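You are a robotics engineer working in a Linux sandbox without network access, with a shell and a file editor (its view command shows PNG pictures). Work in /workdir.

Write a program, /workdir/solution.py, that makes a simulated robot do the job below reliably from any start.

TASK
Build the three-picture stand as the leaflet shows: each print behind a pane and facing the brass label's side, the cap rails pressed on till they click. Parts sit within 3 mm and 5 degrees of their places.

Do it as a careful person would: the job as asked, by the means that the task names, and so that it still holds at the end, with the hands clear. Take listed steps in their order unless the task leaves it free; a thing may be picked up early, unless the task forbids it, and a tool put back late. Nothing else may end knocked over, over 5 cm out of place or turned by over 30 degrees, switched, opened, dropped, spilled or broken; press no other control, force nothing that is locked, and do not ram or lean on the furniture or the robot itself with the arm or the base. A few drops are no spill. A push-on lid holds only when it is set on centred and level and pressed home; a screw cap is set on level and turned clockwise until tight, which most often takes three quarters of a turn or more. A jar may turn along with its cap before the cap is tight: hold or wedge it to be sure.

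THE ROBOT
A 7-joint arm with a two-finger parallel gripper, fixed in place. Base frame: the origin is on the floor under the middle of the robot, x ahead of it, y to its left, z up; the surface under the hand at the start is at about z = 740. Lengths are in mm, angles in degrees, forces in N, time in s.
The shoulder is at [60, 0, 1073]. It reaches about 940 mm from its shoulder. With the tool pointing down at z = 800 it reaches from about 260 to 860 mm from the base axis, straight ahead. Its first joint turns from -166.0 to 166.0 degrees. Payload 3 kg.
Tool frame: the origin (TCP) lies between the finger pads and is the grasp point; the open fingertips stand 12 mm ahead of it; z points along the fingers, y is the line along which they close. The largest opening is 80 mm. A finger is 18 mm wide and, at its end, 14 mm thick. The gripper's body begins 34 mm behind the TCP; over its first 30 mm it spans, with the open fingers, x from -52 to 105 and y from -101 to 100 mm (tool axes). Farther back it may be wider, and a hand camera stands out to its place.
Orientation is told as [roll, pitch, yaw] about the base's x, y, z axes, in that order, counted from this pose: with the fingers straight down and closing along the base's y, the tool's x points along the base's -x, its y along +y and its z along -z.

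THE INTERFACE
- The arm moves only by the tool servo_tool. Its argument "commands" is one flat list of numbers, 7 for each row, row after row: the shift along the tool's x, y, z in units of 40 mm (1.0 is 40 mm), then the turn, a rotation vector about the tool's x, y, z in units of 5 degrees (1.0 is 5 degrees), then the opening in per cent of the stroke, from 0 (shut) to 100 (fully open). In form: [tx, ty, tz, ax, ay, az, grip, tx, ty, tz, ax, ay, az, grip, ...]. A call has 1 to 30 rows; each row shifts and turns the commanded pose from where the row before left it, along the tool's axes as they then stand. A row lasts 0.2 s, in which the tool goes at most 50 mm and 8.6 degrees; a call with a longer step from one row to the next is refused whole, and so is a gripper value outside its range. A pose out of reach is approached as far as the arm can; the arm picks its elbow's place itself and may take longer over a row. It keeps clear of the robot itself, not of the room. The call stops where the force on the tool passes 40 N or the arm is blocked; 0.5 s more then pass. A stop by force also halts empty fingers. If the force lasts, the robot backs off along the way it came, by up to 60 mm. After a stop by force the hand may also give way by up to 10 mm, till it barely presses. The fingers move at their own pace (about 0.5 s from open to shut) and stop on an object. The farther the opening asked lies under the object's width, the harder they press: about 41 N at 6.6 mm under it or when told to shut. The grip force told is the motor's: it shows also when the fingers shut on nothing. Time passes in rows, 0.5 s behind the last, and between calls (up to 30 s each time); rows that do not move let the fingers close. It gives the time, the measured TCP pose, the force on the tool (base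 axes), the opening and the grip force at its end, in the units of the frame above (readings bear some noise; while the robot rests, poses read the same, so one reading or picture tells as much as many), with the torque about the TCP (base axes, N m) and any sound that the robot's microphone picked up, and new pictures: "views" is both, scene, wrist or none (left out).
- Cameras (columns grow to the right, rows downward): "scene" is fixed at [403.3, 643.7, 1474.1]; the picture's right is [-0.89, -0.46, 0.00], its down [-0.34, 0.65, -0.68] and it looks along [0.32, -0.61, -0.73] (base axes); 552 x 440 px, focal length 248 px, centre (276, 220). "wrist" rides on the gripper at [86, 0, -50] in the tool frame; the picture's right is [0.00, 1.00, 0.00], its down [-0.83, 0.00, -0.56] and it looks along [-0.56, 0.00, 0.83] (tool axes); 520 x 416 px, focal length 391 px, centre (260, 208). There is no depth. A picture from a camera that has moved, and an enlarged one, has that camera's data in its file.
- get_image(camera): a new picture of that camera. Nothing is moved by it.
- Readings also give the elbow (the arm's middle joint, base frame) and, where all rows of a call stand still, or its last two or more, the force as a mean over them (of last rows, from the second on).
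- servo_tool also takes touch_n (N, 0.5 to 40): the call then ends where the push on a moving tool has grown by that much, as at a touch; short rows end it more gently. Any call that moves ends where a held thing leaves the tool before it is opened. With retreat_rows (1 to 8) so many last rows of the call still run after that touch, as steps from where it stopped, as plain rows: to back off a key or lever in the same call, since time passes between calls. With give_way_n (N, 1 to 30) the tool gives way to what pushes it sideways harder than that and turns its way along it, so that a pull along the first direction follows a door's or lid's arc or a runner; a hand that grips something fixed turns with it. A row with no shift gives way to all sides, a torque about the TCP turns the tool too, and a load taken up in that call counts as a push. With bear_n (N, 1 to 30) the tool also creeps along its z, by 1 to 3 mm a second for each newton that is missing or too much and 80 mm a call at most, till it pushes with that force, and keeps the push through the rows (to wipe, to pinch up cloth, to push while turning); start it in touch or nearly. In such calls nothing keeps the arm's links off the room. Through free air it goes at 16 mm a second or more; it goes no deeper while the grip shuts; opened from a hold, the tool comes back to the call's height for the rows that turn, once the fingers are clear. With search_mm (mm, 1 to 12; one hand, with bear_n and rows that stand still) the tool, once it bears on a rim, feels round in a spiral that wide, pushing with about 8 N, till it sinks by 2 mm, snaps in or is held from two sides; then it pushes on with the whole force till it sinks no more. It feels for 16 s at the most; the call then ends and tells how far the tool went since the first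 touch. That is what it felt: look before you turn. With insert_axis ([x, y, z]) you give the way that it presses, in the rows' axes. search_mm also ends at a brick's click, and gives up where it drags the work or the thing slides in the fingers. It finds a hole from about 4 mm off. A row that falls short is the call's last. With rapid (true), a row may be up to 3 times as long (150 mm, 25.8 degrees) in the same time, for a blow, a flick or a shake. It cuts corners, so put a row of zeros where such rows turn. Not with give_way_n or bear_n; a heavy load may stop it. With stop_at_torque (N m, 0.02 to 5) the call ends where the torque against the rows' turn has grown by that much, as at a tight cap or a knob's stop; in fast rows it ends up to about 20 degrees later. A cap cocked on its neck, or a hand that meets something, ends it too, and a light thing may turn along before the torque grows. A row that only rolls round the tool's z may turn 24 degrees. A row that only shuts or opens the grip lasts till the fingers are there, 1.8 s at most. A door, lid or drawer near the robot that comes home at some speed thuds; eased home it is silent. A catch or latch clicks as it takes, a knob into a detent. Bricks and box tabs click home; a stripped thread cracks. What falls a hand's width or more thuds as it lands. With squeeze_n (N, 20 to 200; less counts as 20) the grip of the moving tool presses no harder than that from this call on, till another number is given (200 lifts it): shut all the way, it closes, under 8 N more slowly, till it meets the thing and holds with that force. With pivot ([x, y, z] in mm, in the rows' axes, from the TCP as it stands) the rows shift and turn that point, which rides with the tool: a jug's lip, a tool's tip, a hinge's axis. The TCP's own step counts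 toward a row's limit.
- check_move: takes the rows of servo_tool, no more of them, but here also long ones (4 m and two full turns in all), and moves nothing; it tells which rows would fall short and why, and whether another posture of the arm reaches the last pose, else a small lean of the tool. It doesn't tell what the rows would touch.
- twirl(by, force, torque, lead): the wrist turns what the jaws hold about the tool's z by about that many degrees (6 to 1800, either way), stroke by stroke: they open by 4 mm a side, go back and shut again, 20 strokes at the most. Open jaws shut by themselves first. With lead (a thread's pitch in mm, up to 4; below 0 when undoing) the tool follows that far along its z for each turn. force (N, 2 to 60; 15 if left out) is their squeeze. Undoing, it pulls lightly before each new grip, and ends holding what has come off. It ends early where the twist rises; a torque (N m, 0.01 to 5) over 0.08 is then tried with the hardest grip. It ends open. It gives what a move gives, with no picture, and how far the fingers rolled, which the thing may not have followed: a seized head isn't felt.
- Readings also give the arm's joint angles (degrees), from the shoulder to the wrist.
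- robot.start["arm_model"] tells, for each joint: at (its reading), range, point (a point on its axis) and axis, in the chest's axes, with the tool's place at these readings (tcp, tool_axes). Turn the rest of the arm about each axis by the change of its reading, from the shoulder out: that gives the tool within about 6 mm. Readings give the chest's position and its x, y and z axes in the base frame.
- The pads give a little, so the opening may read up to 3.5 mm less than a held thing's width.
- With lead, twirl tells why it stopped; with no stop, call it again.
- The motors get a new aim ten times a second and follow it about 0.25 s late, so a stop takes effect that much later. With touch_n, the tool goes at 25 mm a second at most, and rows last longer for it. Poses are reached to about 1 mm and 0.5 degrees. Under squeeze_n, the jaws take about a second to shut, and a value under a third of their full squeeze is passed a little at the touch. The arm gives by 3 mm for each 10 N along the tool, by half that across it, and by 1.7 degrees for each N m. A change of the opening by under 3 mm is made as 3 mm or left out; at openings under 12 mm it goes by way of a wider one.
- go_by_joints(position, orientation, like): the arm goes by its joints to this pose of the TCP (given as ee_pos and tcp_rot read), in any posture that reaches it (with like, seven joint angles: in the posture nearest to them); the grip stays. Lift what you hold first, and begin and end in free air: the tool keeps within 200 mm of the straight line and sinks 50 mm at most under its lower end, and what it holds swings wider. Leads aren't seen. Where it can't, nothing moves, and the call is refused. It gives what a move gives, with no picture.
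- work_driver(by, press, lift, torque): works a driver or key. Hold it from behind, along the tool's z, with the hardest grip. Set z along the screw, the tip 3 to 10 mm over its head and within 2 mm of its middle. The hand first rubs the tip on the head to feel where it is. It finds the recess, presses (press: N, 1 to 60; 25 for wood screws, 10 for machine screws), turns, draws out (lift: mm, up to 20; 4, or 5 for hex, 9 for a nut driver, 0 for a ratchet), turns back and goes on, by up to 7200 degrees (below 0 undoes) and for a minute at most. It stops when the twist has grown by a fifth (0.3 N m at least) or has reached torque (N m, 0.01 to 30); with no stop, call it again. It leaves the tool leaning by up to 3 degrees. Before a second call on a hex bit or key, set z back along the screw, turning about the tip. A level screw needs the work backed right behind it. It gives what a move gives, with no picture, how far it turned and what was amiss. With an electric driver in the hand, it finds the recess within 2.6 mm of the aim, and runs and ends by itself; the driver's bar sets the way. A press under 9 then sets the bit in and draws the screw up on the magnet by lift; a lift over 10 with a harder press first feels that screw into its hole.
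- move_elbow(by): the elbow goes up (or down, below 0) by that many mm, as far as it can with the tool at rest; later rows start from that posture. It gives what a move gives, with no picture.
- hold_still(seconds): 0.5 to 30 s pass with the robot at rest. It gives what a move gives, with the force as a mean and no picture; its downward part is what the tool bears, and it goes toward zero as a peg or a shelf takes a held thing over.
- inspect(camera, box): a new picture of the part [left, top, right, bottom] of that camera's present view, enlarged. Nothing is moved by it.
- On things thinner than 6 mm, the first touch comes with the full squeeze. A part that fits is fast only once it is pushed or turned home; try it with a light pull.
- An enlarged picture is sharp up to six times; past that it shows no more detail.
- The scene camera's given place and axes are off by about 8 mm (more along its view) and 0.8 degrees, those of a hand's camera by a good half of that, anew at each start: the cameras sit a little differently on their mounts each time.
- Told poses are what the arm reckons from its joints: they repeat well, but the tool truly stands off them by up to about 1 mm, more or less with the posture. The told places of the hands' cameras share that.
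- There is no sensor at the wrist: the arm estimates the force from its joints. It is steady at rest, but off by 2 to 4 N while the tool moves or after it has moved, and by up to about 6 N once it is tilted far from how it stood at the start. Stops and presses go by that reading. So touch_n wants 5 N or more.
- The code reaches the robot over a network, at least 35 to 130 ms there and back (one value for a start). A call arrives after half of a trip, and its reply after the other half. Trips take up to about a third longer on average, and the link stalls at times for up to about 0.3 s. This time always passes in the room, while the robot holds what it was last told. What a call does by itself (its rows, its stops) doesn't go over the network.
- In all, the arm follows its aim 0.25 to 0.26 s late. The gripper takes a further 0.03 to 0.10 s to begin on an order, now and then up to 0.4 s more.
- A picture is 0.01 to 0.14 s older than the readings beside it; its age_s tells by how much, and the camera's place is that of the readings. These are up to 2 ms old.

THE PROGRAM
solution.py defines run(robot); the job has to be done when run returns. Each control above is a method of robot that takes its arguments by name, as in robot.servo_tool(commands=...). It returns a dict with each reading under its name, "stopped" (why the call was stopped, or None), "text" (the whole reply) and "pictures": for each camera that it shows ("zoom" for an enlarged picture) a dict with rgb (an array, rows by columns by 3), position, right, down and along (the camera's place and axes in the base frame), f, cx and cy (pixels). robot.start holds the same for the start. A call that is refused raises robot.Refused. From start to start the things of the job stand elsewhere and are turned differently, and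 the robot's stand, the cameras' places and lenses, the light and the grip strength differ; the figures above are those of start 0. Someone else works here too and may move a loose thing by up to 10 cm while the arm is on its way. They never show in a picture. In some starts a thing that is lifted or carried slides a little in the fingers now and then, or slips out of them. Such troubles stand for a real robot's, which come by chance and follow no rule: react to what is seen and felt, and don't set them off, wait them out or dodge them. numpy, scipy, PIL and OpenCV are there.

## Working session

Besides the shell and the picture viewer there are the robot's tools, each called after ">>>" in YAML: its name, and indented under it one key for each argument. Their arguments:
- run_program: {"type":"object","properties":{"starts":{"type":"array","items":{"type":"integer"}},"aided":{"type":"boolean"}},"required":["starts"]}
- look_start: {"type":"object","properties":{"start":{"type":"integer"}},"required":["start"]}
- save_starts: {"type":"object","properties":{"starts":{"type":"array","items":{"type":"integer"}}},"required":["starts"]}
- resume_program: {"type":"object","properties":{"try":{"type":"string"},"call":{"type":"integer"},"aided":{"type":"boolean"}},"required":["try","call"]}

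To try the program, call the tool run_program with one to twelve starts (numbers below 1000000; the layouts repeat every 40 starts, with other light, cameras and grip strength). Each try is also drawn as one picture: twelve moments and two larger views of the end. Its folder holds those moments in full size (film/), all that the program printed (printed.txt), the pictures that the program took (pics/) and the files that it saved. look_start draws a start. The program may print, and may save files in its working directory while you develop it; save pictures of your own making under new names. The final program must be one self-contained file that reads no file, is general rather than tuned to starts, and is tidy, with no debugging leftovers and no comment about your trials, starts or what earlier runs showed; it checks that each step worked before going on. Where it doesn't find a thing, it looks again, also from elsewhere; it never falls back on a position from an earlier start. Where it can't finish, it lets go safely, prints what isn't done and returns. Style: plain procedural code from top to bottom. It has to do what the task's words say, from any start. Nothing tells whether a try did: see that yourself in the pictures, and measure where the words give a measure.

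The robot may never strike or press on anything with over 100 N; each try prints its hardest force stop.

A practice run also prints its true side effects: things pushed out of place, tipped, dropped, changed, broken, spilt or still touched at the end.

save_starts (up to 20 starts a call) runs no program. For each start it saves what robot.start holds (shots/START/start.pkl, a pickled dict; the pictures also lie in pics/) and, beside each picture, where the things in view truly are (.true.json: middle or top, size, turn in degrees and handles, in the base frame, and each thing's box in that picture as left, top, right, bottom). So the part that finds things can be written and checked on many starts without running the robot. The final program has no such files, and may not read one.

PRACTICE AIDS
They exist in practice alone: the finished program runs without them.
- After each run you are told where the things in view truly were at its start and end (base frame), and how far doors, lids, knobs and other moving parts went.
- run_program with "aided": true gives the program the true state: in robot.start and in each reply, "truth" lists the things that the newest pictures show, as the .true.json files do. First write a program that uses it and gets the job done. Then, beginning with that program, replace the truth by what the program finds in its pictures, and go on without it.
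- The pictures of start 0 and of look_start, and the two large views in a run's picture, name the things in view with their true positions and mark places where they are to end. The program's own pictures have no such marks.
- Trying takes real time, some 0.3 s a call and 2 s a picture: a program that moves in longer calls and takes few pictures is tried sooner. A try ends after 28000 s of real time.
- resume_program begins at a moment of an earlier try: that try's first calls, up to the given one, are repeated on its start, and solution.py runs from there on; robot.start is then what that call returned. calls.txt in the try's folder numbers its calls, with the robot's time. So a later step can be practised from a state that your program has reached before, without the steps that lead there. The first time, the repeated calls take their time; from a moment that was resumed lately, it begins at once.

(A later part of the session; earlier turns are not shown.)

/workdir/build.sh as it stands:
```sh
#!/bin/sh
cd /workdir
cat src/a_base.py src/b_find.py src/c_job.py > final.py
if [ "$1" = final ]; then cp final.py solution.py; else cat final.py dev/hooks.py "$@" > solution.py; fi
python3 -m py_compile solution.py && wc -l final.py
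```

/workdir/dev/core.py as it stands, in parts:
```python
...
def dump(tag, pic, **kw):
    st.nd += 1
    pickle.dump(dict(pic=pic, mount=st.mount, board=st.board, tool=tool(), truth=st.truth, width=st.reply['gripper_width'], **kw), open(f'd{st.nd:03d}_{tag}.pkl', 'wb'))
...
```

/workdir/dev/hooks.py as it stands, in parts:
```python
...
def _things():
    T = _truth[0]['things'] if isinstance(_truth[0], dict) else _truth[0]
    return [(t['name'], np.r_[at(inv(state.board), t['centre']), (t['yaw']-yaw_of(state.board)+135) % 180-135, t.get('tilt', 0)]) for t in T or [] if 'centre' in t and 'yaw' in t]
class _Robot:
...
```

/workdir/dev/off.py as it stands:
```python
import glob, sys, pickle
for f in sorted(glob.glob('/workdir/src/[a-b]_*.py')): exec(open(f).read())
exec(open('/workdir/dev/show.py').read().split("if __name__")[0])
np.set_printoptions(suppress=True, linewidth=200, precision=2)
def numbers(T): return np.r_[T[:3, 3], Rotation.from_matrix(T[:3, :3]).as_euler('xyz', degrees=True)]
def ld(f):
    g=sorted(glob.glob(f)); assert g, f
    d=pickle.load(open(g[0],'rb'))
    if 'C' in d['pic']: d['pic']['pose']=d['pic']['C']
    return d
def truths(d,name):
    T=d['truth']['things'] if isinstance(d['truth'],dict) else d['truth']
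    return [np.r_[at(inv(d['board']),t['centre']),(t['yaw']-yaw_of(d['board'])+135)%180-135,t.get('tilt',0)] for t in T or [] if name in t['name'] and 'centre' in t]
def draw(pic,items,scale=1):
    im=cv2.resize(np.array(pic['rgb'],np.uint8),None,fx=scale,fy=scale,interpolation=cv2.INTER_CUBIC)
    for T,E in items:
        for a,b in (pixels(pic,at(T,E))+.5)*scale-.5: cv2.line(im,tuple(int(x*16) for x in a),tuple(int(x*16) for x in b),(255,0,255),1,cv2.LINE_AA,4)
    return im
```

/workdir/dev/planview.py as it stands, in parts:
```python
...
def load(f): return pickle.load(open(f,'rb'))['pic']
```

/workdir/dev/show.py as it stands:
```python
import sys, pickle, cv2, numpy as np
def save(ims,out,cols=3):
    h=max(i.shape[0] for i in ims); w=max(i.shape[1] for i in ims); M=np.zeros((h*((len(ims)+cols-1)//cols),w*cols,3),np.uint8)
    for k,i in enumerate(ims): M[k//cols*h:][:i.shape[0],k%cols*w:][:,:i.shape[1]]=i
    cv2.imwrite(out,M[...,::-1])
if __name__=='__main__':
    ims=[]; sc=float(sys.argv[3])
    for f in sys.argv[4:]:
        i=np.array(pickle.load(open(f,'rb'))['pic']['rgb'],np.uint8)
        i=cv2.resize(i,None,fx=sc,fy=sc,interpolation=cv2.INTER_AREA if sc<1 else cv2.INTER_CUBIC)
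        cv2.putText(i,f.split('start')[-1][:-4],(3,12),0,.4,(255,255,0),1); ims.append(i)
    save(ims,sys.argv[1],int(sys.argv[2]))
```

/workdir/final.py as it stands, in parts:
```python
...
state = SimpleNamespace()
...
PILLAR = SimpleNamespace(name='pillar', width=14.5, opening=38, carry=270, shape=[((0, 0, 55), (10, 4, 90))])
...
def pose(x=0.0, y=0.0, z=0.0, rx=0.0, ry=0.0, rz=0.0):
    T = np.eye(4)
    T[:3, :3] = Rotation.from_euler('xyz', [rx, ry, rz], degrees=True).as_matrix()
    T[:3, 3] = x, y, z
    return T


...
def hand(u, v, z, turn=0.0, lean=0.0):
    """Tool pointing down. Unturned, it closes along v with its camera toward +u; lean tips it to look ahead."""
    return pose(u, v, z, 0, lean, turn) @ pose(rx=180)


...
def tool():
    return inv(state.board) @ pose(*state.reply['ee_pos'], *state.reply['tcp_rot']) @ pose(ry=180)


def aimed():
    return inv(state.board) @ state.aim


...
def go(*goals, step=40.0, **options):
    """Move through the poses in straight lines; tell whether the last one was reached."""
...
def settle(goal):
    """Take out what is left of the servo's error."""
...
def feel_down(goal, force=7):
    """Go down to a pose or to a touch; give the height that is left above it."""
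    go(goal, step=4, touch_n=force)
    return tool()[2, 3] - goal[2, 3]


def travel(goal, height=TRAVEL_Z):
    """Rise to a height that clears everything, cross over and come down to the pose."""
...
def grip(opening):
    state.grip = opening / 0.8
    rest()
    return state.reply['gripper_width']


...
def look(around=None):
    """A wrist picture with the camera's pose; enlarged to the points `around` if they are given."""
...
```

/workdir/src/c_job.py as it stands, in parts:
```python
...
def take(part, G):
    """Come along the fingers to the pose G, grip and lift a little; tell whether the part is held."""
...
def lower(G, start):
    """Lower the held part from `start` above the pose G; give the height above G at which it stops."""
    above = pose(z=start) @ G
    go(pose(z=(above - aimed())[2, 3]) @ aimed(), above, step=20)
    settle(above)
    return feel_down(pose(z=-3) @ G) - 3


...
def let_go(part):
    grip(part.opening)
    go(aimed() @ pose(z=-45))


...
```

```bash
cd /workdir; grep -A60 ">> stand_pillar" runs/019_start0/log.txt | cut -c1-200; echo; grep -E "match_edges|!!|measure|lower" runs/019_start5/log.txt | cut -c1-200; echo;  grep -E "match_edges|!!|measure|drag|press" runs/019_start2/log.txt | cut -c1-200
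```

```text
[443 #286] >> stand_pillar -75 -170
[448 #289]    match_edges [375. -75.   0.   0.   0.   0.] -> ([374.7 -76.5   0.    0.    0.   -0.7], 0.34) d026 truth brass pillar [375.1 -74.8  61.9   0.    0. ]
[459 #296]    take pillar [374.7 -75.  108.   -0.    0.    0. ] -> True tool [374.3 -75.5 132.8  -0.1   0.2  -0.1] F [ 0.1  0.6 -0.7] w 13.9
[470 #303]    lower [-170.    0.  124.   -0.    0.    0.] 39 -> 13.69 tool [-169.8    1.2  137.7   -0.1    0.2   -0.1] F [1.6 0.  0.5] w 13.9
[474 #306]    lower [-170.    5.  124.   -0.    0.    0.] 34 -> 13.99 tool [-170.1    5.7  138.    -0.1    0.2   -0.1] F [-0.8 -0.1  2.6] w 13.9
[476 #308]    lower [-170.    0.  124.   -0.    0.    0.] 18 -> 13.69 tool [-170.6    0.7  137.7   -0.1    0.2   -0.1] F [0.4 0.2 1.3] w 13.9
[478 #310]    lower [-170.     0.7  124.    -0.     0.     0. ] 18 -> 13.79 tool [-169.8    1.2  137.8   -0.1    0.2   -0.1] F [ 1.3 -1.1  1. ] w 13.9
[480 #312]    lower [-170.    -0.7  124.    -0.     0.     0. ] 18 -> 13.79 tool [-170.3   -0.1  137.8   -0.1    0.2   -0.1] F [-0.7 -0.6  1. ] w 13.9
[483 #314]    lower [-168.7    0.   124.    -0.     0.     0. ] 18 -> 13.59 tool [-169.     0.7  137.6   -0.1    0.2   -0.1] F [-0.2  0.2  1.3] w 13.9
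[485 #316]    lower [-171.3    0.   124.    -0.     0.     0. ] 18 -> 13.69 tool [-171.3    0.7  137.7   -0.1    0.2   -0.1] F [-1.5  0.9  1.2] w 13.9
[487 #318]    lower [-170.     1.3  124.    -0.     0.     0. ] 18 -> 13.79 tool [-170.4    1.4  137.8   -0.1    0.2   -0.1] F [-0.3  1.3 -0.7] w 13.9
[490 #320]    lower [-170.    -1.3  124.    -0.     0.     0. ] 18 -> 13.79 tool [-170.3   -0.8  137.8   -0.2    0.2   -0.1] F [0.6 1.5 1. ] w 13.9
[492 #322]    lower [-168.7    0.8  124.    -0.     0.     0. ] 18 -> 13.69 tool [-169.4    1.1  137.7   -0.1    0.2   -0.1] F [ 0.8 -1.1  1.1] w 13.9
[495 #325]    lower [-168.7   -0.8  124.    -0.     0.     0. ] 18 -> 13.59 tool [-169.2   -1.   137.6   -0.1    0.2   -0.1] F [-0.1 -0.1 -0.2] w 13.9
[497 #327]    lower [-171.3    0.8  124.    -0.     0.     0. ] 18 -> 13.19 tool [-172.     0.8  137.2   -0.1    0.2   -0.1] F [-1.3  0.9  2.3] w 13.9
[499 #329]    lower [-171.3   -0.8  124.    -0.     0.     0. ] 18 -> 13.19 tool [-172.    -0.8  137.2   -0.1    0.2   -0.1] F [0.9 1.2 0.6] w 13.9
[502 #331]    lower [-167.4    0.   124.    -0.     0.     0. ] 18 -> 13.19 tool [-167.9   -0.5  137.2   -0.1    0.2   -0.1] F [1.8 0.2 2. ] w 13.9
[504 #333]    lower [-172.6    0.   124.    -0.     0.     0. ] 18 -> 13.39 tool [-173.3   -0.1  137.4   -0.1    0.2   -0.1] F [1.3 0.5 2.6] w 13.9
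[504 #333]    seat pillar [-170.    0.  124.   -0.    0.    0.] 14 -> False 
[514 #338]    lower [374.7 -75.  108.   -0.    0.    0. ] 45 -> 14.29 tool [374.8 -74.7 122.3  -0.1   0.2  -0.1] F [-0.8  0.9  3.5] w 13.9
[514 #338]    seat pillar [374.7 -75.  108.   -0.    0.    0. ] 20 -> True 
[516 #340] >> measure_plinth
[546 #367]    measure_plinth -> None [682.2  85.2 749.    0.    0.  -90.2] mount [-2.6 -0.7  7.   0.1 -0.7  0.4]
[551 #370]    match_edges [375. -75.   0.   0.   0.   0.] -> ([390.  -75.6   0.    0.    0.   -3.6], 0.14) d036 truth brass pillar [316.3 -49.3   9.   34.2  91. ]
[554 #373]    match_edges [375. -75.   0.   0.   0.   0.] -> ([342.4 -77.3   0.    0.    0.   -0.1], 0.40) d037 truth brass pillar [316.3 -49.3   9.   34.2  91. ]
[563 #378]    take pillar [342.4 -75.  108.   -0.    0.    0. ] -> False tool [342.2 -75.  152.7  -0.    0.1  -0.2] F [-0.5 -0.1 -0.7] w 38.1
[567 #381]    match_edges [375. -75.   0.   0.   0.   0.] -> ([390.  -74.4   0.    0.    0.    2. ], 0.13) d038 truth brass pillar [316.3 -49.3   9.   34.2  91. ]
[570 #384]    match_edges [375. -75.   0.   0.   0.   0.] -> ([342.4 -77.6   0.    0.    0.   -2.6], 0.41) d039 truth brass pillar [316.3 -49.3   9.   34.2  91. ]
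[582 #393]    take pillar [342.4 -75.  108.   -0.    0.    0. ] -> False tool [342.4 -75.1 152.2  -0.2  -0.1  -0.1] F [ 2.3 -0.5 -1.1] w 38.1
[586 #396]    match_edges [375. -75.   0.   0.   0.   0.] -> ([390.2 -74.    0.    0.    0.   -0.1], 0.12) d040 truth brass pillar [316.3 -49.3   9.   34.2  91. ]
[589 #399]    match_edges [375. -75.   0.   0.   0.   0.] -> ([343.9 -77.6   0.    0.    0.   -0.6], 0.39) d041 truth brass pillar [316.3 -49.3   9.   34.2  91. ]
[599 #405]    take pillar [343.9 -75.  108.   -0.    0.    0. ] -> False tool [344.  -76.2 152.1   0.2   0.   -0.2] F [-0.2 -0.3  0.6] w 38.1

[0 #1] >> measure_plinth
[32 #28]    measure_plinth -> None [491.6 542.9 749.    0.    0.  -44.9] mount [ 3.7  3.3 -3.2  0.2 -0.2  0.4]
[37 #31]    match_edges [ 265. -165.    0.    0.    0.    0.] -> ([ 264.6 -164.8    0.     0.     0.     0. ], 0.54) d010 truth grooved gilt frame [ 266.4 -165.    59.    -0.1    0. ]
[58 #47]    lower [ 62.5   0.  106.   -0.    0.  -90. ] 39 -> 10.41 tool [ 62.2  -0.1 116.4   0.   -0.1 -90.1] F [ 1.2 -2.9  1.6] w 12.6
[62 #50]    lower [ 62.5   5.  106.   -0.    0.  -90. ] 34 -> 14.11 tool [ 63.2   5.  120.1   0.   -0.1 -90.1] F [ 1.1 -0.7  0.9] w 12.6
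[68 #55]    lower [ 62.5   0.  106.   -0.    0.  -90. ] 18.11 -> 10.51 tool [ 62.6  -0.2 116.5   0.   -0.1 -90.1] F [ 1.9 -1.9  0.5] w 12.6
[71 #58]    lower [ 62.5   0.7 106.   -0.    0.  -90. ] 18.11 -> 11.41 tool [ 62.7   0.8 117.4  -0.1  -0.4 -90.1] F [ 1.2 -1.1 -0.5] w 12.6
[74 #60]    lower [ 62.5  -0.7 106.   -0.    0.  -90. ] 18.11 -> 0.01 tool [ 62.6  -0.6 106.    0.   -0.3 -90.2] F [ 2.5 -0.3 -0.4] w 12.6
[87 #69]    match_edges [265. -55.   0.   0.   0.   0.] -> ([264.6 -55.1   0.    0.    0.   -0.2], 0.55) d011 truth grooved gilt frame [266.  -55.4  59.   -0.1   0. ]
[106 #81]    lower [-39.5   0.  106.   -0.    0.  -90. ] 39 -> 0.21 tool [-39.7   0.4 106.2  -0.2   0.1 -89.7] F [ 1.2 -2.1  0.4] w 12.6
[117 #90]    match_edges [265.  55.   0.   0.   0.   0.] -> ([264.9  54.7   0.    0.    0.   -0.1], 0.55) d012 truth grooved gilt frame [266.2  54.9  59.   -0.1   0. ]
[135 #98]    lower [-141.5    0.   106.    -0.     0.   -90. ] 39 -> -0.79 tool [-140.9    0.5  105.2   -0.1    0.1  -90. ] F [ 1.6 -1.4 -1. ] w 12.6
[147 #107]    match_edges [-265. -165.    0.    0.    0.    0.] -> ([-265. -162.    0.    0.    0.    0.], 0.63) d013 truth blue flower print [-263.9 -162.4   50.    -0.1    2. ]
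[147 #107]    flower_colour pic -265.00 -165 -> blue 
[174 #122]    lower [  0.    2.2 123.   -0.    0.    0. ] 118 -> 0.31 tool [  0.1   2.9 123.3   0.2   0.2   0.3] F [ 1.5 -3.2  4.9] w 1.4
[186 #131]    match_edges [-265.  -55.    0.    0.    0.    0.] -> ([-264.8  -52.2    0.     0.     0.     0.1], 0.65) d014 truth red flower print [-263.7  -52.1   50.    -0.1    2. ]
[186 #131]    flower_colour pic -264.80 -55 -> red 
[211 #144]    lower [-102.     2.2  123.    -0.     0.     0. ] 118 -> 0.01 tool [-102.     2.1  123.    -0.     0.3    0.1] F [-0.1 -0.4  1.3] w 1.4
[223 #153]    match_edges [-265.   55.    0.    0.    0.    0.] -> ([-264.5   57.5    0.     0.     0.     0. ], 0.61) d015 truth yellow flower print [-264.1   57.5   50.    -0.1    2. ]
[223 #153]    flower_colour pic -264.50 55 -> yellow 
[241 #163]    lower [-265. -165.   92.   -0.   20.    0.] 45 -> -0.19 tool [-265.2 -164.    91.8    0.1   20.     0.1] F [ 1.8 -2.   5.3] w 1.4
[248 #168]    match_edges [-265. -165.    0.    0.    0.    0.] -> ([-264.6 -164.5    0.     0.     0.     0.1], 0.68) d016 truth yellow flower print [-263.9 -163.8   50.    -0.1    0. ]
[248 #168]    flower_colour pic -264.65 -165 -> yellow 
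[270 #177]    lower [102.    2.2 123.   -0.    0.    0. ] 118 -> -0.89 tool [101.1   2.8 122.1   0.3   0.3   0.1] F [ 1.5 -3.2  4.9] w 1.4
[282 #186]    match_edges [-375. -165.    0.    0.    0.    0.] -> ([-375.5 -161.8    0.     0.     0.     0. ], 0.58) d017 truth acrylic pane [-374.2 -162.2   50.    -0.1    2. ]
[304 #195]    lower [-102.    -2.2  150.    -0.     0.     0. ] 91 -> -3.19 tool [-102.2   -2.   146.8    0.3    0.2    0.2] F [ 1.  -0.3  0. ] w 1.4
[317 #204]    match_edges [-375.  -55.    0.    0.    0.    0.] -> ([-375.5  -51.6    0.     0.     0.     0. ], 0.61) d018 truth acrylic pane [-374.   -51.9   50.    -0.1    1. ]
[337 #213]    lower [  0.   -2.2 150.   -0.    0.    0. ] 91 -> -3.19 tool [ -0.   -2.  146.8  -0.    0.1  -0. ] F [ 1.7 -1.3  0.1] w 1.4
[350 #222]    match_edges [-375.   55.    0.    0.    0.    0.] -> ([-374.9   57.5    0.     0.     0.    -0.2], 0.65) d019 truth acrylic pane [-373.    57.7   50.    -0.1    1. ]
[372 #237]    lower [-348. -165.   92.   -0.   55.    0.] 45 -> 0.11 tool [-347.8 -164.7   92.1    0.5   55.1    0.5] F [ 1.1 -1.4  0.2] w 1.4
[380 #242]    match_edges [-375. -165.    0.    0.    0.    0.] -> ([-374.5 -165.1    0.     0.     0.     0.5], 0.61) d020 truth acrylic pane [-373.5 -164.3   50.    -0.1    0. ]
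[403 #254]    lower [102.   -2.2 150.   -0.    0.    0. ] 91 -> -3.19 tool [102.7  -2.6 146.8  -0.2   0.2  -0. ] F [ 0.8 -1.5  0. ] w 1.4
[414 #263]    match_edges [-121.8 -145.2    0.     0.     0.     5. ] -> ([-125.  -144.9    0.     0.     0.     3.5], 0.70) d021 truth cap rail [-123.8 -144.3    7.     3.9    0. ]
[418 #266]    match_edges [-125.  -144.9    0.     0.     0.     3.5] -> ([-125.  -144.9    0.     0.     0.     3.9], 0.56) d022 truth cap rail [-123.8 -144.3    7.     3.9    0. ]
[433 #276]    lower [-102.    0.  140.   -0.    0.    0.] 33 -> 0.21 tool [-101.9    0.   140.2    0.4    0.    -0.1] F [ 2.5 -2.1  3.6] w 17.3
[433 #277]       !! ['heard: snap']
[447 #286]    match_edges [  21.  -138.1    0.     0.     0.  -105. ] -> ([  15.7 -138.9    0.     0.     0.  -107.6], 0.70) d023 truth cap rail [  16.9 -138.3    7.  -108.1    0. ]
[453 #289]    match_edges [  15.7 -138.9    0.     0.     0.  -107.6] -> ([  16.  -138.7    0.     0.     0.  -108. ], 0.58) d024 truth cap rail [  16.9 -138.3    7.  -108.1    0. ]
[468 #297]    lower [  0.   0. 140.  -0.   0.   0.] 33 -> 1.41 tool [  0.1   0.4 141.4   0.1  -0.1  -0.1] F [ 2.3 -1.8 -1.2] w 17.3
[468 #298]       !! ['heard: snap']
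[483 #307]    match_edges [ 109.1 -154.5    0.     0.     0.  -125. ] -> ([ 105.6 -158.     0.     0.     0.  -126.1], 0.64) d025 truth cap rail [ 106.6 -157.6    7.  -126.1    0. ]
[490 #310]    match_edges [ 105.6 -158.     0.     0.     0.  -126.1] -> ([ 105.6 -157.5    0.     0.     0.  -126.1], 0.58) d026 truth cap rail [ 106.6 -157.6    7.  -126.1    0. ]
[508 #322]    lower [102.   0. 140.  -0.   0.   0.] 33 -> 1.01 tool [102.6   0.3 141.    0.3   0.1  -0. ] F [-0.1 -0.1  0.9] w 17.3
[508 #323]       !! ['heard: snap']
[524 #332]    match_edges [375. -75.   0.   0.   0.   0.] -> ([374.4 -77.1   0.    0.    0.   -3.5], 0.33) d027 truth brass pillar [376.2 -75.4  61.   -0.1   0. ]
[544 #342]    lower [-170.    0.  124.   -0.    0.    0.] 39 -> -0.29 tool [-170.3   -0.2  123.7    0.1    0.     0.1] F [ 0.6 -1.9  1.6] w 14.0
[557 #351]    match_edges [375.  25.   0.   0.   0.   0.] -> ([375.   27.9   0.    0.    0.   -3. ], 0.32) d028 truth brass pillar [376.4  25.   61.   -0.1   0. ]
[577 #363]    lower [170.   0. 124.  -0.   0.   0.] 39 -> 0.31 tool [169.8   0.5 124.3   0.3   0.    0.3] F [ 2.3 -1.5  4.8] w 14.4

[0 #1] >> measure_plinth
[30 #28]    measure_plinth -> None [386.4 436.8 749.1   0.    0.  -45.1] mount [ 0.1  1.4 -0.7 -0.3 -0.2  0.1]
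[35 #31]    match_edges [ 265. -165.    0.    0.    0.    0.] -> ([ 265.5 -165.3    0.     0.     0.     0.2], 0.48) d010 truth grooved gilt frame [ 265.6 -165.4   58.9    0.1    0. ]
[61 #50]    match_edges [265. -55.   0.   0.   0.   0.] -> ([265.6 -55.5   0.    0.    0.   -0.2], 0.46) d011 truth grooved gilt frame [265.5 -55.1  58.9   0.1   0. ]
[88 #68]    match_edges [265.  55.   0.   0.   0.   0.] -> ([265.5  55.5   0.    0.    0.    0.6], 0.51) d012 truth grooved gilt frame [265.4  55.2  58.9   0.1   0. ]
[116 #87]    match_edges [-265. -165.    0.    0.    0.    0.] -> ([-264.4 -163.3    0.     0.     0.     0.2], 0.61) d013 truth blue flower print [-264.  -163.7   49.9    0.1    2. ]
[152 #109]    match_edges [-265.  -55.    0.    0.    0.    0.] -> ([-264.9  -53.     0.     0.     0.     0. ], 0.60) d014 truth red flower print [-264.8  -54.1   49.9    0.1    2. ]
[184 #128]    match_edges [-265.   55.    0.    0.    0.    0.] -> ([-264.9   56.9    0.     0.     0.     0. ], 0.57) d015 truth yellow flower print [-264.9   56.2   49.9    0.1    2. ]
[218 #147]    match_edges [-375. -165.    0.    0.    0.    0.] -> ([-375.  -163.3    0.     0.     0.     0.2], 0.54) d016 truth acrylic pane [-374.3 -163.8   49.9    0.1    2. ]
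[248 #164]    match_edges [-375.  -55.    0.    0.    0.    0.] -> ([-375.2  -53.4    0.     0.     0.    -0.1], 0.54) d017 truth acrylic pane [-374.4  -53.5   49.9    0.1    2. ]
[278 #180]    match_edges [-375.   55.    0.    0.    0.    0.] -> ([-375.4   56.8    0.     0.     0.     0.1], 0.61) d018 truth acrylic pane [-374.5   55.4   49.9    0.1    2. ]
[309 #197]    match_edges [-143.5 -151.6    0.     0.     0.  -115. ] -> ([-143.  -155.3    0.     0.     0.  -116.2], 0.61) d019 truth cap rail [-142.4 -155.1    6.9 -115.9    0. ]
[315 #200]    match_edges [-143.  -155.3    0.     0.     0.  -116.2] -> ([-142.3 -155.6    0.     0.     0.  -115.8], 0.53) d020 truth cap rail [-142.4 -155.1    6.9 -115.9    0. ]
[330 #210]       !! ['heard: snap']
[336 #212]    press_cap -102 -> None tool [-102.2   -0.4  166.1    0.4   -0.1   -0. ] F [-0.6 -0.2  0.9] w 41.8
[344 #219]    match_edges [   3.4 -144.8    0.     0.     0.    -5. ] -> ([  -0.3 -145.4    0.     0.     0.    -3.1], 0.67) d021 truth cap rail [   0.4 -145.1    6.9   -2.9    0. ]
[348 #222]    match_edges [  -0.3 -145.4    0.     0.     0.    -3.1] -> ([   1.2 -145.2    0.     0.     0.    -3.1], 0.53) d022 truth cap rail [   0.4 -145.1    6.9   -2.9    0. ]
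[361 #231]       !! ['heard: snap']
[365 #233]    press_cap 0 -> None tool [ -0.3  -0.6 179.3   0.3   0.1   0.1] F [-1.   0.6  0.9] w 42.5
[374 #240]    match_edges [ 153.1 -150.8    0.     0.     0.   -30. ] -> ([ 148.8 -149.6    0.     0.     0.   -32.9], 0.58) d023 truth cap rail [ 149.6 -149.9    6.9  -32.9    0. ]
[379 #243]    match_edges [ 148.8 -149.6    0.     0.     0.   -32.9] -> ([ 149.4 -149.9    0.     0.     0.   -33.4], 0.56) d024 truth cap rail [ 149.6 -149.9    6.9  -32.9    0. ]
[392 #252]       !! ['heard: snap']
[397 #254]    press_cap 102 -> None tool [102.2  -0.6 179.6   0.4   0.    0.1] F [ 0.1 -0.4 -0.6] w 41.8
[406 #261]    match_edges [375. -75.   0.   0.   0.   0.] -> ([375.  -76.8   0.    0.    0.    2. ], 0.40) d025 truth brass pillar [375.8 -74.8  60.9   0.1   0. ]
[436 #278]    match_edges [375.  25.   0.   0.   0.   0.] -> ([375.   22.7   0.    0.    0.    2.2], 0.41) d026 truth brass pillar [375.7  25.6  60.9   0.1   0. ]
```

View /workdir/runs/019_start5/film.png

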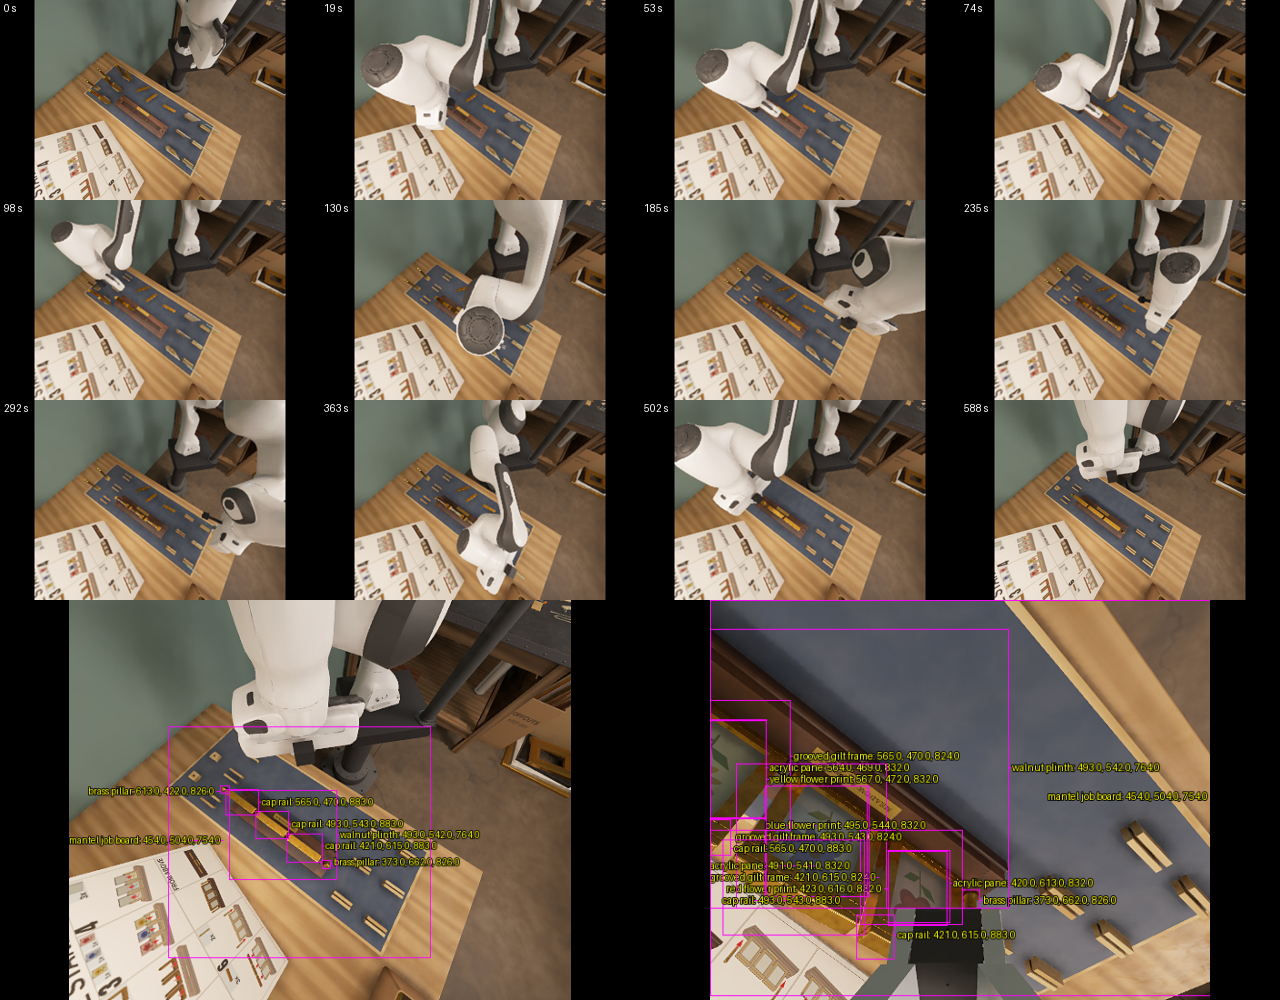

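```bash
cd /workdir && sed -n 286,300p runs/019_start0/calls.txt | cut -c1-150; cat > dev/res.py <<'E'


def resume(robot, dump):
    robot = _Robot(robot)
    state.robot, state.reply, state.clicked = robot, dict(robot.start), False
    state.board, state.mount = np.array(dump[0]), np.array(dump[1])
    state.aim = state.board @ tool()
    state.grip = 0 if state.reply['finger_force'] > 10 else state.reply['gripper_width'] / 0.8
    if 'wrist' not in robot.start['pictures']: robot.start['pictures'] = robot.get_image(camera='wrist')['pictures']
def near_truth(name):
    return [t for n, t in _things() if name in n]
E
cat > dev/mkres.py <<'E'
import sys, glob, pickle
d = pickle.load(open(sorted(glob.glob(sys.argv[1]))[0], 'rb'))
open('/workdir/dev/cal.py', 'w').write(f"\nCAL = ({d['board'].tolist()}, {d['mount'].tolist()})\n")
E
python3 dev/mkres.py 'runs/019_start0/d026*'
cat > dev/x.py <<'E'
def run(robot):
    resume(robot, CAL); _tag[0] = 'x'
    for z in (108, 109, 106, 111, 100):
        for du in (-0.4, 1.0):
            ok = take(PILLAR, hand(375 + du, -75, z))
            go(pose(z=15) @ aimed())
            look([[375, -90, 40], [375, -60, 170]])
            print(z, du, ok, state.reply['gripper_width'], numbers(tool())[:3], min(near_truth('pillar'), key=lambda t: t[1]))
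            if lower(hand(375 + du, -75, z), 30) > 3: print('stuck'); return
            let_go(PILLAR)
E
./build.sh dev/res.py dev/cal.py dev/x.py; python3 dev/show.py /tmp/a.png 3 1 runs/019_start0/d026* runs/019_start0/d037* runs/014_start0/d071*
```

```text
286 443.2 s servo_tool
287 446.6 s servo_tool
288 447.6 s servo_tool
289 447.6 s inspect
290 451.3 s servo_tool
291 452.1 s servo_tool
292 454.6 s servo_tool
293 455.4 s servo_tool
294 456.2 s servo_tool
295 457.4 s servo_tool
296 458.6 s servo_tool
297 463.5 s servo_tool
298 464.5 s servo_tool
299 465.3 s servo_tool
300 466.0 s servo_tool
717 final.py
```

>>> resume_program:
  try: "019_start0"
  call: 288
  aided: true

```text
start 0: the program ran to its end; ended at 592 s after 120 calls; force stops 0; side effects: none; picture: runs/020_start0/film.png
truly, at the start (base frame, mm): grooved gilt frame middle [737.0, -180.0, 808.0], turned -90.0 degrees; red flower print middle [628.0, 350.0, 799.0], turned -90.0 degrees; acrylic pane middle [738.0, 460.0, 799.0], turned -90.0 degrees; grooved gilt frame middle [627.0, -180.0, 808.0], turned -90.0 degrees; blue flower print middle [518.0, 350.0, 799.0], turned -90.0 degrees; acrylic pane middle [628.0, 460.0, 799.0], turned -90.0 degrees; grooved gilt frame middle [517.0, -180.0, 808.0], turned -90.0 degrees; yellow flower print middle [738.0, 350.0, 799.0], turned -90.0 degrees; acrylic pane middle [518.0, 460.0, 799.0], turned -90.0 degrees; brass pillar middle [707.0, -290.0, 810.0], turned -90.0 degrees; brass pillar middle [607.0, -290.0, 810.0], turned -90.0 degrees; cap rail middle [528.0, 216.0, 756.0], turned 107.0 degrees; cap rail middle [539.0, 64.0, 756.0], turned 57.0 degrees; cap rail middle [532.0, -58.0, 756.0], turned -38.0 degrees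; mantel job board middle [627.0, 85.0, 754.0], turned -90.0 degrees; walnut plinth middle [682.0, 85.0, 764.0], turned -90.0 degrees
truly, at the end (base frame, mm): grooved gilt frame middle [682.0, 187.0, 824.0], turned -90.0 degrees; red flower print middle [684.0, 187.0, 832.0], turned -90.0 degrees; acrylic pane middle [680.0, -17.0, 832.0], turned -90.0 degrees; grooved gilt frame middle [682.0, 85.0, 824.0], turned -90.0 degrees; blue flower print middle [685.0, 85.0, 832.0], turned -90.0 degrees; acrylic pane middle [680.0, 85.0, 832.0], turned -90.0 degrees; grooved gilt frame middle [682.0, -17.0, 824.0], turned -90.0 degrees; acrylic pane middle [680.0, 187.0, 832.0], turned -90.0 degrees; brass pillar middle [707.0, -290.0, 810.0], turned -90.0 degrees; brass pillar middle [608.0, -289.0, 810.0], turned -90.0 degrees; cap rail middle [682.0, 187.0, 883.0], turned 90.0 degrees; cap rail middle [682.0, 85.0, 883.0], turned 90.0 degrees; cap rail middle [682.0, -17.0, 883.0], turned 90.0 degrees; walnut plinth middle [682.0, 85.0, 764.0], turned -90.0 degrees; mantel job board middle [627.0, 85.0, 754.0], turned -90.0 degrees
108 -0.4 True 13.9 [374.8 -75.7 147.8] [375.1 -75.8 101.9   0.    0. ]
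108 1.0 True 13.9 [375.7 -75.3 147.5] [375.1 -74.8 101.9   0.    0. ]
109 -0.4 True 13.9 [374.6 -75.3 148.2] [374.1 -74.8 101.9   0.    0. ]
109 1.0 True 13.9 [375.6 -75.  148.8] [374.1 -74.8 101.9   0.    0. ]
106 -0.4 True 13.9 [374.  -74.7 145.1] [374.1 -74.8 100.9   0.    0. ]
106 1.0 True 13.9 [375.5 -75.  145.9] [374.1 -74.8 102.9   0.    0. ]
111 -0.4 True 13.9 [374.7 -74.4 150.5] [374.1 -74.8 101.9   0.    0. ]
111 1.0 True 13.9 [375.6 -75.1 150.9] [374.1 -74.8 101.9   0.    0. ]
100 -0.4 True 13.9 [374.3 -74.9 139.5] [374.1 -74.8 101.9   0.    0. ]
100 1.0 True 13.9 [375.9 -75.5 139.1] [375.1 -74.8 101.9   0.    1. ]
```

View /tmp/a.png

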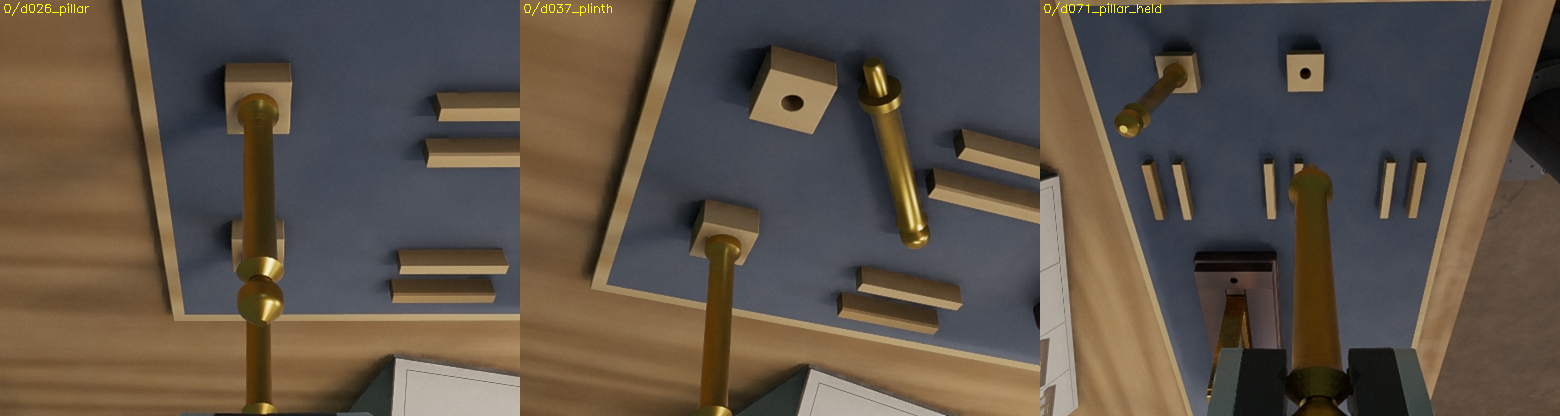

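```bash
cd /workdir && cat > dev/x.py <<'E'
def run(robot):
    resume(robot, CAL); _tag[0] = 'x'
    look()
    print(state.reply['gripper_width'], numbers(tool()), near_truth('pillar'))
    look([[-170, -15, 25], [-170, 15, 90]])
E
./build.sh dev/res.py dev/cal.py dev/x.py; sed -n 296,306p runs/019_start0/calls.txt | cut -c1-150
```

```text
717 final.py
296 458.6 s servo_tool
297 463.5 s servo_tool
298 464.5 s servo_tool
299 465.3 s servo_tool
300 466.0 s servo_tool
301 466.8 s servo_tool
302 467.6 s servo_tool
303 469.9 s servo_tool
304 471.1 s servo_tool
305 471.9 s servo_tool
306 473.9 s servo_tool
```

>>> resume_program:
  try: "019_start0"
  call: 301
  aided: true

```text
start 0: the program ran to its end; ended at 469 s after 5 calls; force stops 0; side effects: trio pillar1 is still touched; picture: runs/021_start0/film.png
truly, at the start (base frame, mm): grooved gilt frame middle [737.0, -180.0, 808.0], turned -90.0 degrees; red flower print middle [628.0, 350.0, 799.0], turned -90.0 degrees; acrylic pane middle [738.0, 460.0, 799.0], turned -90.0 degrees; grooved gilt frame middle [627.0, -180.0, 808.0], turned -90.0 degrees; blue flower print middle [518.0, 350.0, 799.0], turned -90.0 degrees; acrylic pane middle [628.0, 460.0, 799.0], turned -90.0 degrees; grooved gilt frame middle [517.0, -180.0, 808.0], turned -90.0 degrees; yellow flower print middle [738.0, 350.0, 799.0], turned -90.0 degrees; acrylic pane middle [518.0, 460.0, 799.0], turned -90.0 degrees; brass pillar middle [707.0, -290.0, 810.0], turned -90.0 degrees; brass pillar middle [607.0, -290.0, 810.0], turned -90.0 degrees; cap rail middle [528.0, 216.0, 756.0], turned 107.0 degrees; cap rail middle [539.0, 64.0, 756.0], turned 57.0 degrees; cap rail middle [532.0, -58.0, 756.0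], turned -38.0 degrees; mantel job board middle [627.0, 85.0, 754.0], turned -90.0 degrees; walnut plinth middle [682.0, 85.0, 764.0], turned -90.0 degrees
truly, at the end (base frame, mm): grooved gilt frame middle [682.0, 187.0, 824.0], turned -90.0 degrees; brass pillar middle [707.0, -290.0, 810.0], turned -90.0 degrees; brass pillar middle [682.0, 254.0, 865.0], turned -90.0 degrees; cap rail middle [682.0, 187.0, 883.0], turned 90.0 degrees; walnut plinth middle [682.0, 85.0, 764.0], turned -90.0 degrees; mantel job board middle [627.0, 85.0, 754.0], turned -90.0 degrees; leaflet middle [994.0, -15.0, 873.0], turned -106.0 degrees; shirt tray middle [922.0, 605.0, 785.0], turned -90.0 degrees; yellow shirt middle [924.0, 609.0, 776.0], its own corners (two of the hem, then the upper outer ends) [[819.0, 594.0, 746.0], [908.0, 569.0, 746.0], [993.0, 548.0, 752.0], [853.0, 665.0, 745.0]], the middle of its top edge [1025.0, 659.0, 752.0], 21% lying open
13.9 [-170.2   -0.2  162.5  179.9    0.1   -0.1] [array([375.1,  25.2,  61.9,   0. ,   0. ]), array([-168.9,    0. ,  116.9,    0. ,    0. ])]
```

```bash
cd /workdir && python3 dev/show.py /tmp/a.png 3 1 runs/021_start0/d00* runs/014_start0/d073*; grep -E "pillar|hover|down" runs/014_start0/log.txt | tail -8;  python3 - <<'E'
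exec(open('/workdir/dev/off.py').read())
d=ld('/workdir/runs/021_start0/d001*'); print([t for t in d['truth'] if 'pillar' in t['name']] if isinstance(d['truth'],list) else [t for t in d['truth']['things'] if 'pillar' in t['name']])
E
```

```text
[380] hover [-170.6     0.24  143.19    0.2     0.1     0.37] F [ 0.5  0.  -1.4] M [-0.08  0.01  0.12] w 14.3 41.4
[381]    truth pillar [-171.      0.94   96.09] 0.06615475895546297 0
[385] down [-170.      0.04  125.09    0.2     0.      0.37] F [0.9 0.7 1.6] M [-0.22 -0.02  0.05] w 14.3 40.9
[388]    truth pillar [-170.     -0.06   77.09] 0.06615475895546297 0
[406] hover [170.1    0.43 142.49   0.1    0.1   -0.03] F [-0.8  0.3  0.5] M [-0.13 -0.27  0.07] w 14.3 41.0
[406]    truth pillar [170.     0.33  95.09] 0.06615475895546297 0
[411] down [170.2    0.13 125.29   0.1    0.1   -0.03] F [ 2.2 -0.1  2.5] M [-0.    0.16  0.16] w 14.3 41.2
[414]    truth pillar [170.     0.33  77.09] 0.06615475895546297 0
[{'name': 'brass pillar', 'centre': [707.0, -290.0, 810.0], 'size': [18.0, 18.0, 123.0], 'yaw': -90.0, 'tilt': 0, 'foot_top_z': [749.0, 872.0]}, {'name': 'brass pillar', 'centre': [682.0, 254.0, 865.0], 'size': [18.0, 18.0, 123.0], 'yaw': -90.0, 'tilt': 0, 'foot_top_z': [804.0, 927.0]}]
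```

View /tmp/a.png

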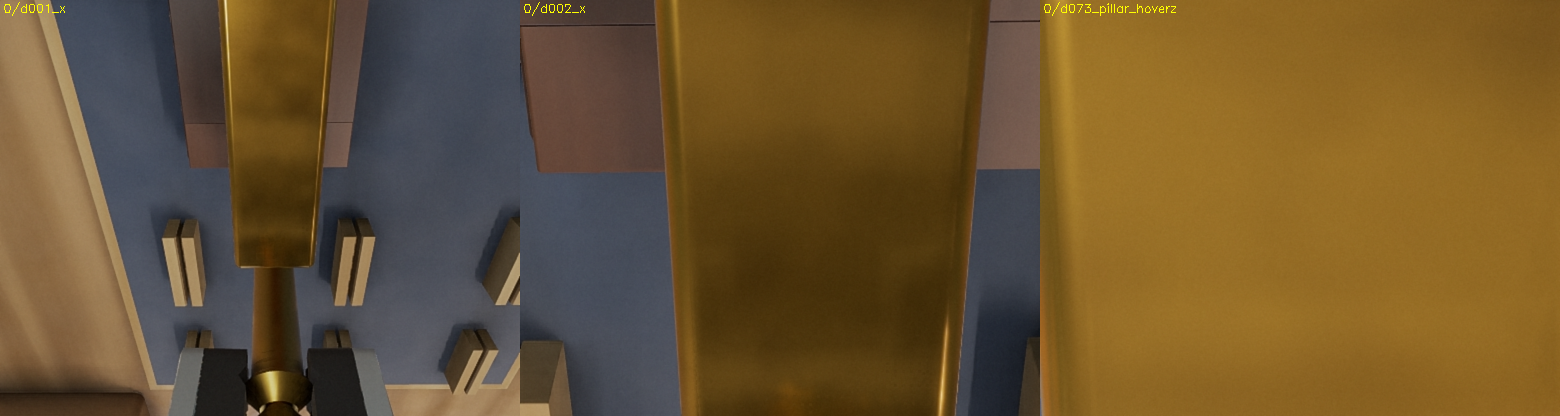

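```bash
cd /workdir && cat > dev/x.py <<'E'
def run(robot):
    resume(robot, CAL); _tag[0] = 'x'
    G = hand(-170, 0, 124)
    def tell(*a):
        look(); print(*a, state.reply['gripper_width'], numbers(tool() @ pose(rx=180)), min(near_truth('pillar'), key=lambda t: t[0]), state.reply['moment'])
    tell('start')
    for du, dv in ((0, 0), (0, 5), (0, 0), (0, .7), (0, -.7), (1.3, 0), (-1.3, 0)):
        tell(du, dv, lower(pose(du, dv) @ G, 18))
E
./build.sh dev/res.py dev/cal.py dev/x.py
```

```text
717 final.py
```

>>> resume_program:
  try: "019_start0"
  call: 301
  aided: true

```text
start 0: the program ran to its end; ended at 492 s after 32 calls; force stops 0; side effects: trio pillar1 is still touched; picture: runs/022_start0/film.png
truly, at the start (base frame, mm): grooved gilt frame middle [737.0, -180.0, 808.0], turned -90.0 degrees; red flower print middle [628.0, 350.0, 799.0], turned -90.0 degrees; acrylic pane middle [738.0, 460.0, 799.0], turned -90.0 degrees; grooved gilt frame middle [627.0, -180.0, 808.0], turned -90.0 degrees; blue flower print middle [518.0, 350.0, 799.0], turned -90.0 degrees; acrylic pane middle [628.0, 460.0, 799.0], turned -90.0 degrees; grooved gilt frame middle [517.0, -180.0, 808.0], turned -90.0 degrees; yellow flower print middle [738.0, 350.0, 799.0], turned -90.0 degrees; acrylic pane middle [518.0, 460.0, 799.0], turned -90.0 degrees; brass pillar middle [707.0, -290.0, 810.0], turned -90.0 degrees; brass pillar middle [607.0, -290.0, 810.0], turned -90.0 degrees; cap rail middle [528.0, 216.0, 756.0], turned 107.0 degrees; cap rail middle [539.0, 64.0, 756.0], turned 57.0 degrees; cap rail middle [532.0, -58.0, 756.0], turned -38.0 degrees; mantel job board middle [627.0, 85.0, 754.0], turned -90.0 degrees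; walnut plinth middle [682.0, 85.0, 764.0], turned -90.0 degrees
truly, at the end (base frame, mm): grooved gilt frame middle [682.0, 187.0, 824.0], turned -90.0 degrees; brass pillar middle [707.0, -290.0, 810.0], turned -90.0 degrees; brass pillar middle [680.0, 254.0, 840.0], turned -90.0 degrees; cap rail middle [682.0, 187.0, 883.0], turned 90.0 degrees; walnut plinth middle [682.0, 85.0, 764.0], turned -90.0 degrees; mantel job board middle [627.0, 85.0, 754.0], turned -90.0 degrees; leaflet middle [994.0, -15.0, 873.0], turned -106.0 degrees; shirt tray middle [922.0, 605.0, 785.0], turned -90.0 degrees; yellow shirt middle [924.0, 609.0, 776.0], its own corners (two of the hem, then the upper outer ends) [[819.0, 594.0, 746.0], [908.0, 569.0, 746.0], [993.0, 548.0, 752.0], [853.0, 665.0, 745.0]], the middle of its top edge [1025.0, 659.0, 752.0], 21% lying open
start 13.9 [-170.2   -0.2  162.5   -0.1    0.1   -0.1] [-168.9    0.   116.9    0.     0. ] [-0.01, 0.17, 0.05]
0 0 13.789439767035333 13.9 [-170.     0.3  137.8   -0.1    0.2   -0.1] [-168.9    0.    91.9    0.     1. ] [-0.07, 0.05, 0.13]
0 5 13.789439767035333 13.9 [-169.7    5.3  137.8   -0.1    0.1   -0.1] [-167.9    4.    92.9    0.     2. ] [-0.12, 0.18, 0.13]
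0 0 13.489439767035378 13.9 [-169.6   -0.5  137.7   -0.1    0.2   -0.1] [-167.9   -1.    92.9    0.     2. ] [0.17, 0.07, 0.04]
0 0.7 13.889439767035356 13.9 [-170.6    1.1  137.9   -0.1    0.1   -0.1] [-168.9    0.    91.9    0.     2. ] [-0.1, -0.07, 0.07]
0 -0.7 13.68943976703531 13.9 [-169.8   -0.6  137.7   -0.1    0.2   -0.1] [-167.9   -2.    92.9    0.     2. ] [0.0, -0.02, 0.13]
1.3 0 13.389439767035356 13.9 [-168.8   -0.2  137.4   -0.1    0.2   -0.1] [-166.9   -2.    92.9    0.     3. ] [-0.05, -0.08, 0.13]
-1.3 0 13.68943976703531 13.9 [-171.3   -0.1  137.7   -0.1    0.2   -0.1] [-168.9   -2.    91.9    0.     2. ] [-0.14, -0.05, 0.13]
```

```bash
cd /workdir && cat > dev/x.py <<'E'
def run(robot):
    resume(robot, CAL); _tag[0] = 'x'
    PILLAR.width = 13
    def tell(*a):
        look(); print(*a, state.reply['gripper_width'], numbers(tool() @ pose(rx=180)), min(near_truth('pillar'), key=lambda t: t[1]))
    state.grip = 50
    travel(hand(375, -75, 150))
    for z in (98, 95, 92, 90, 88, 86, 84):
        G = hand(375, -75, z)
        left = feel_down(G, 6); settle(G) if left < 1 else None
        grip(0); tell(z, round(left, 1)); grip(38)
        if left > 1.5: break
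    G = hand(375, -75, 90); go(G); settle(G); grip(0)
    go(pose(z=25) @ G); tell('lifted')
    for du, dv in ((3, 0), (0, 5), (-3, 0), (0, -3), (3, 3), (2, 0), (1.5, 0), (0, 1.5), (1, 0), (0, 0)):
        tell(du, dv, round(lower(pose(du, dv) @ G, 18), 1))
E
./build.sh dev/res.py dev/cal.py dev/x.py
```

```text
717 final.py
```

>>> resume_program:
  try: "019_start0"
  call: 288
  aided: true

```text
start 0: the program ran to its end; ended at 502 s after 58 calls; force stops 0; side effects: trio pillar1 is still touched; picture: runs/023_start0/film.png
truly, at the start (base frame, mm): grooved gilt frame middle [737.0, -180.0, 808.0], turned -90.0 degrees; red flower print middle [628.0, 350.0, 799.0], turned -90.0 degrees; acrylic pane middle [738.0, 460.0, 799.0], turned -90.0 degrees; grooved gilt frame middle [627.0, -180.0, 808.0], turned -90.0 degrees; blue flower print middle [518.0, 350.0, 799.0], turned -90.0 degrees; acrylic pane middle [628.0, 460.0, 799.0], turned -90.0 degrees; grooved gilt frame middle [517.0, -180.0, 808.0], turned -90.0 degrees; yellow flower print middle [738.0, 350.0, 799.0], turned -90.0 degrees; acrylic pane middle [518.0, 460.0, 799.0], turned -90.0 degrees; brass pillar middle [707.0, -290.0, 810.0], turned -90.0 degrees; brass pillar middle [607.0, -290.0, 810.0], turned -90.0 degrees; cap rail middle [528.0, 216.0, 756.0], turned 107.0 degrees; cap rail middle [539.0, 64.0, 756.0], turned 57.0 degrees; cap rail middle [532.0, -58.0, 756.0], turned -38.0 degrees; mantel job board middle [627.0, 85.0, 754.0], turned -90.0 degrees; walnut plinth middle [682.0, 85.0, 764.0], turned -90.0 degrees
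truly, at the end (base frame, mm): grooved gilt frame middle [682.0, 187.0, 824.0], turned -90.0 degrees; red flower print middle [684.0, 187.0, 832.0], turned -90.0 degrees; acrylic pane middle [680.0, -17.0, 832.0], turned -90.0 degrees; grooved gilt frame middle [682.0, 85.0, 824.0], turned -90.0 degrees; blue flower print middle [685.0, 85.0, 832.0], turned -90.0 degrees; acrylic pane middle [680.0, 85.0, 832.0], turned -90.0 degrees; grooved gilt frame middle [682.0, -17.0, 824.0], turned -90.0 degrees; acrylic pane middle [680.0, 187.0, 832.0], turned -90.0 degrees; brass pillar middle [707.0, -290.0, 810.0], turned -90.0 degrees; brass pillar middle [607.0, -290.0, 811.0], turned -90.0 degrees; cap rail middle [682.0, 187.0, 883.0], turned 90.0 degrees; cap rail middle [682.0, 85.0, 883.0], turned 90.0 degrees; cap rail middle [682.0, -17.0, 883.0], turned 90.0 degrees; walnut plinth middle [682.0, 85.0, 764.0], turned -90.0 degrees; mantel job board middle [627.0, 85.0, 754.0], turned -90.0 degrees
98 0.5 11.2 [375.  -75.5  98.   -0.2   0.1   0.1] [375.1 -74.8  64.9   0.    1. ]
95 2.5 11.2 [375.4 -74.5  95.4  -0.2   0.    0.1] [375.1 -74.8  61.9   0.    0. ]
lifted 11.2 [375.1 -75.5 114.9  -0.2   0.    0.1] [375.1 -75.8  87.9   0.    0. ]
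3 0 14.6 11.2 [378.  -75.1 104.6  -0.2   0.    0.1] [378.1 -75.8  76.9   0.    0. ]
0 5 14.7 11.2 [375.  -70.1 104.7  -0.2   0.    0.1] [375.1 -70.8  77.9   0.    1. ]
-3 0 14.5 11.2 [372.2 -75.1 104.5  -0.2   0.    0.1] [372.1 -74.8  77.9   0.    1. ]
0 -3 14.7 11.2 [374.8 -78.  104.7  -0.2   0.    0.1] [375.1 -77.8  76.9   0.    1. ]
3 3 14.7 11.2 [377.9 -72.  104.7  -0.2   0.    0.1] [378.1 -71.8  77.9   0.    1. ]
2 0 14.5 11.2 [377.2 -74.9 104.5  -0.2   0.    0.1] [377.1 -75.8  77.9   0.    1. ]
1.5 0 14.5 11.2 [377.  -75.3 104.5  -0.2   0.    0.1] [377.1 -75.8  76.9   0.    1. ]
0 1.5 -0.4 11.2 [375.7 -73.8  89.6  -0.3   0.    0.1] [376.1 -73.8  62.9   0.    1. ]
1 0 -0.3 11.2 [375.7 -74.8  89.7  -0.2   0.1   0.1] [376.1 -74.8  62.9   0.    0. ]
0 0 -0.4 11.2 [375.6 -74.6  89.6  -0.2   0.    0.1] [375.1 -74.8  62.9   0.    0. ]
```

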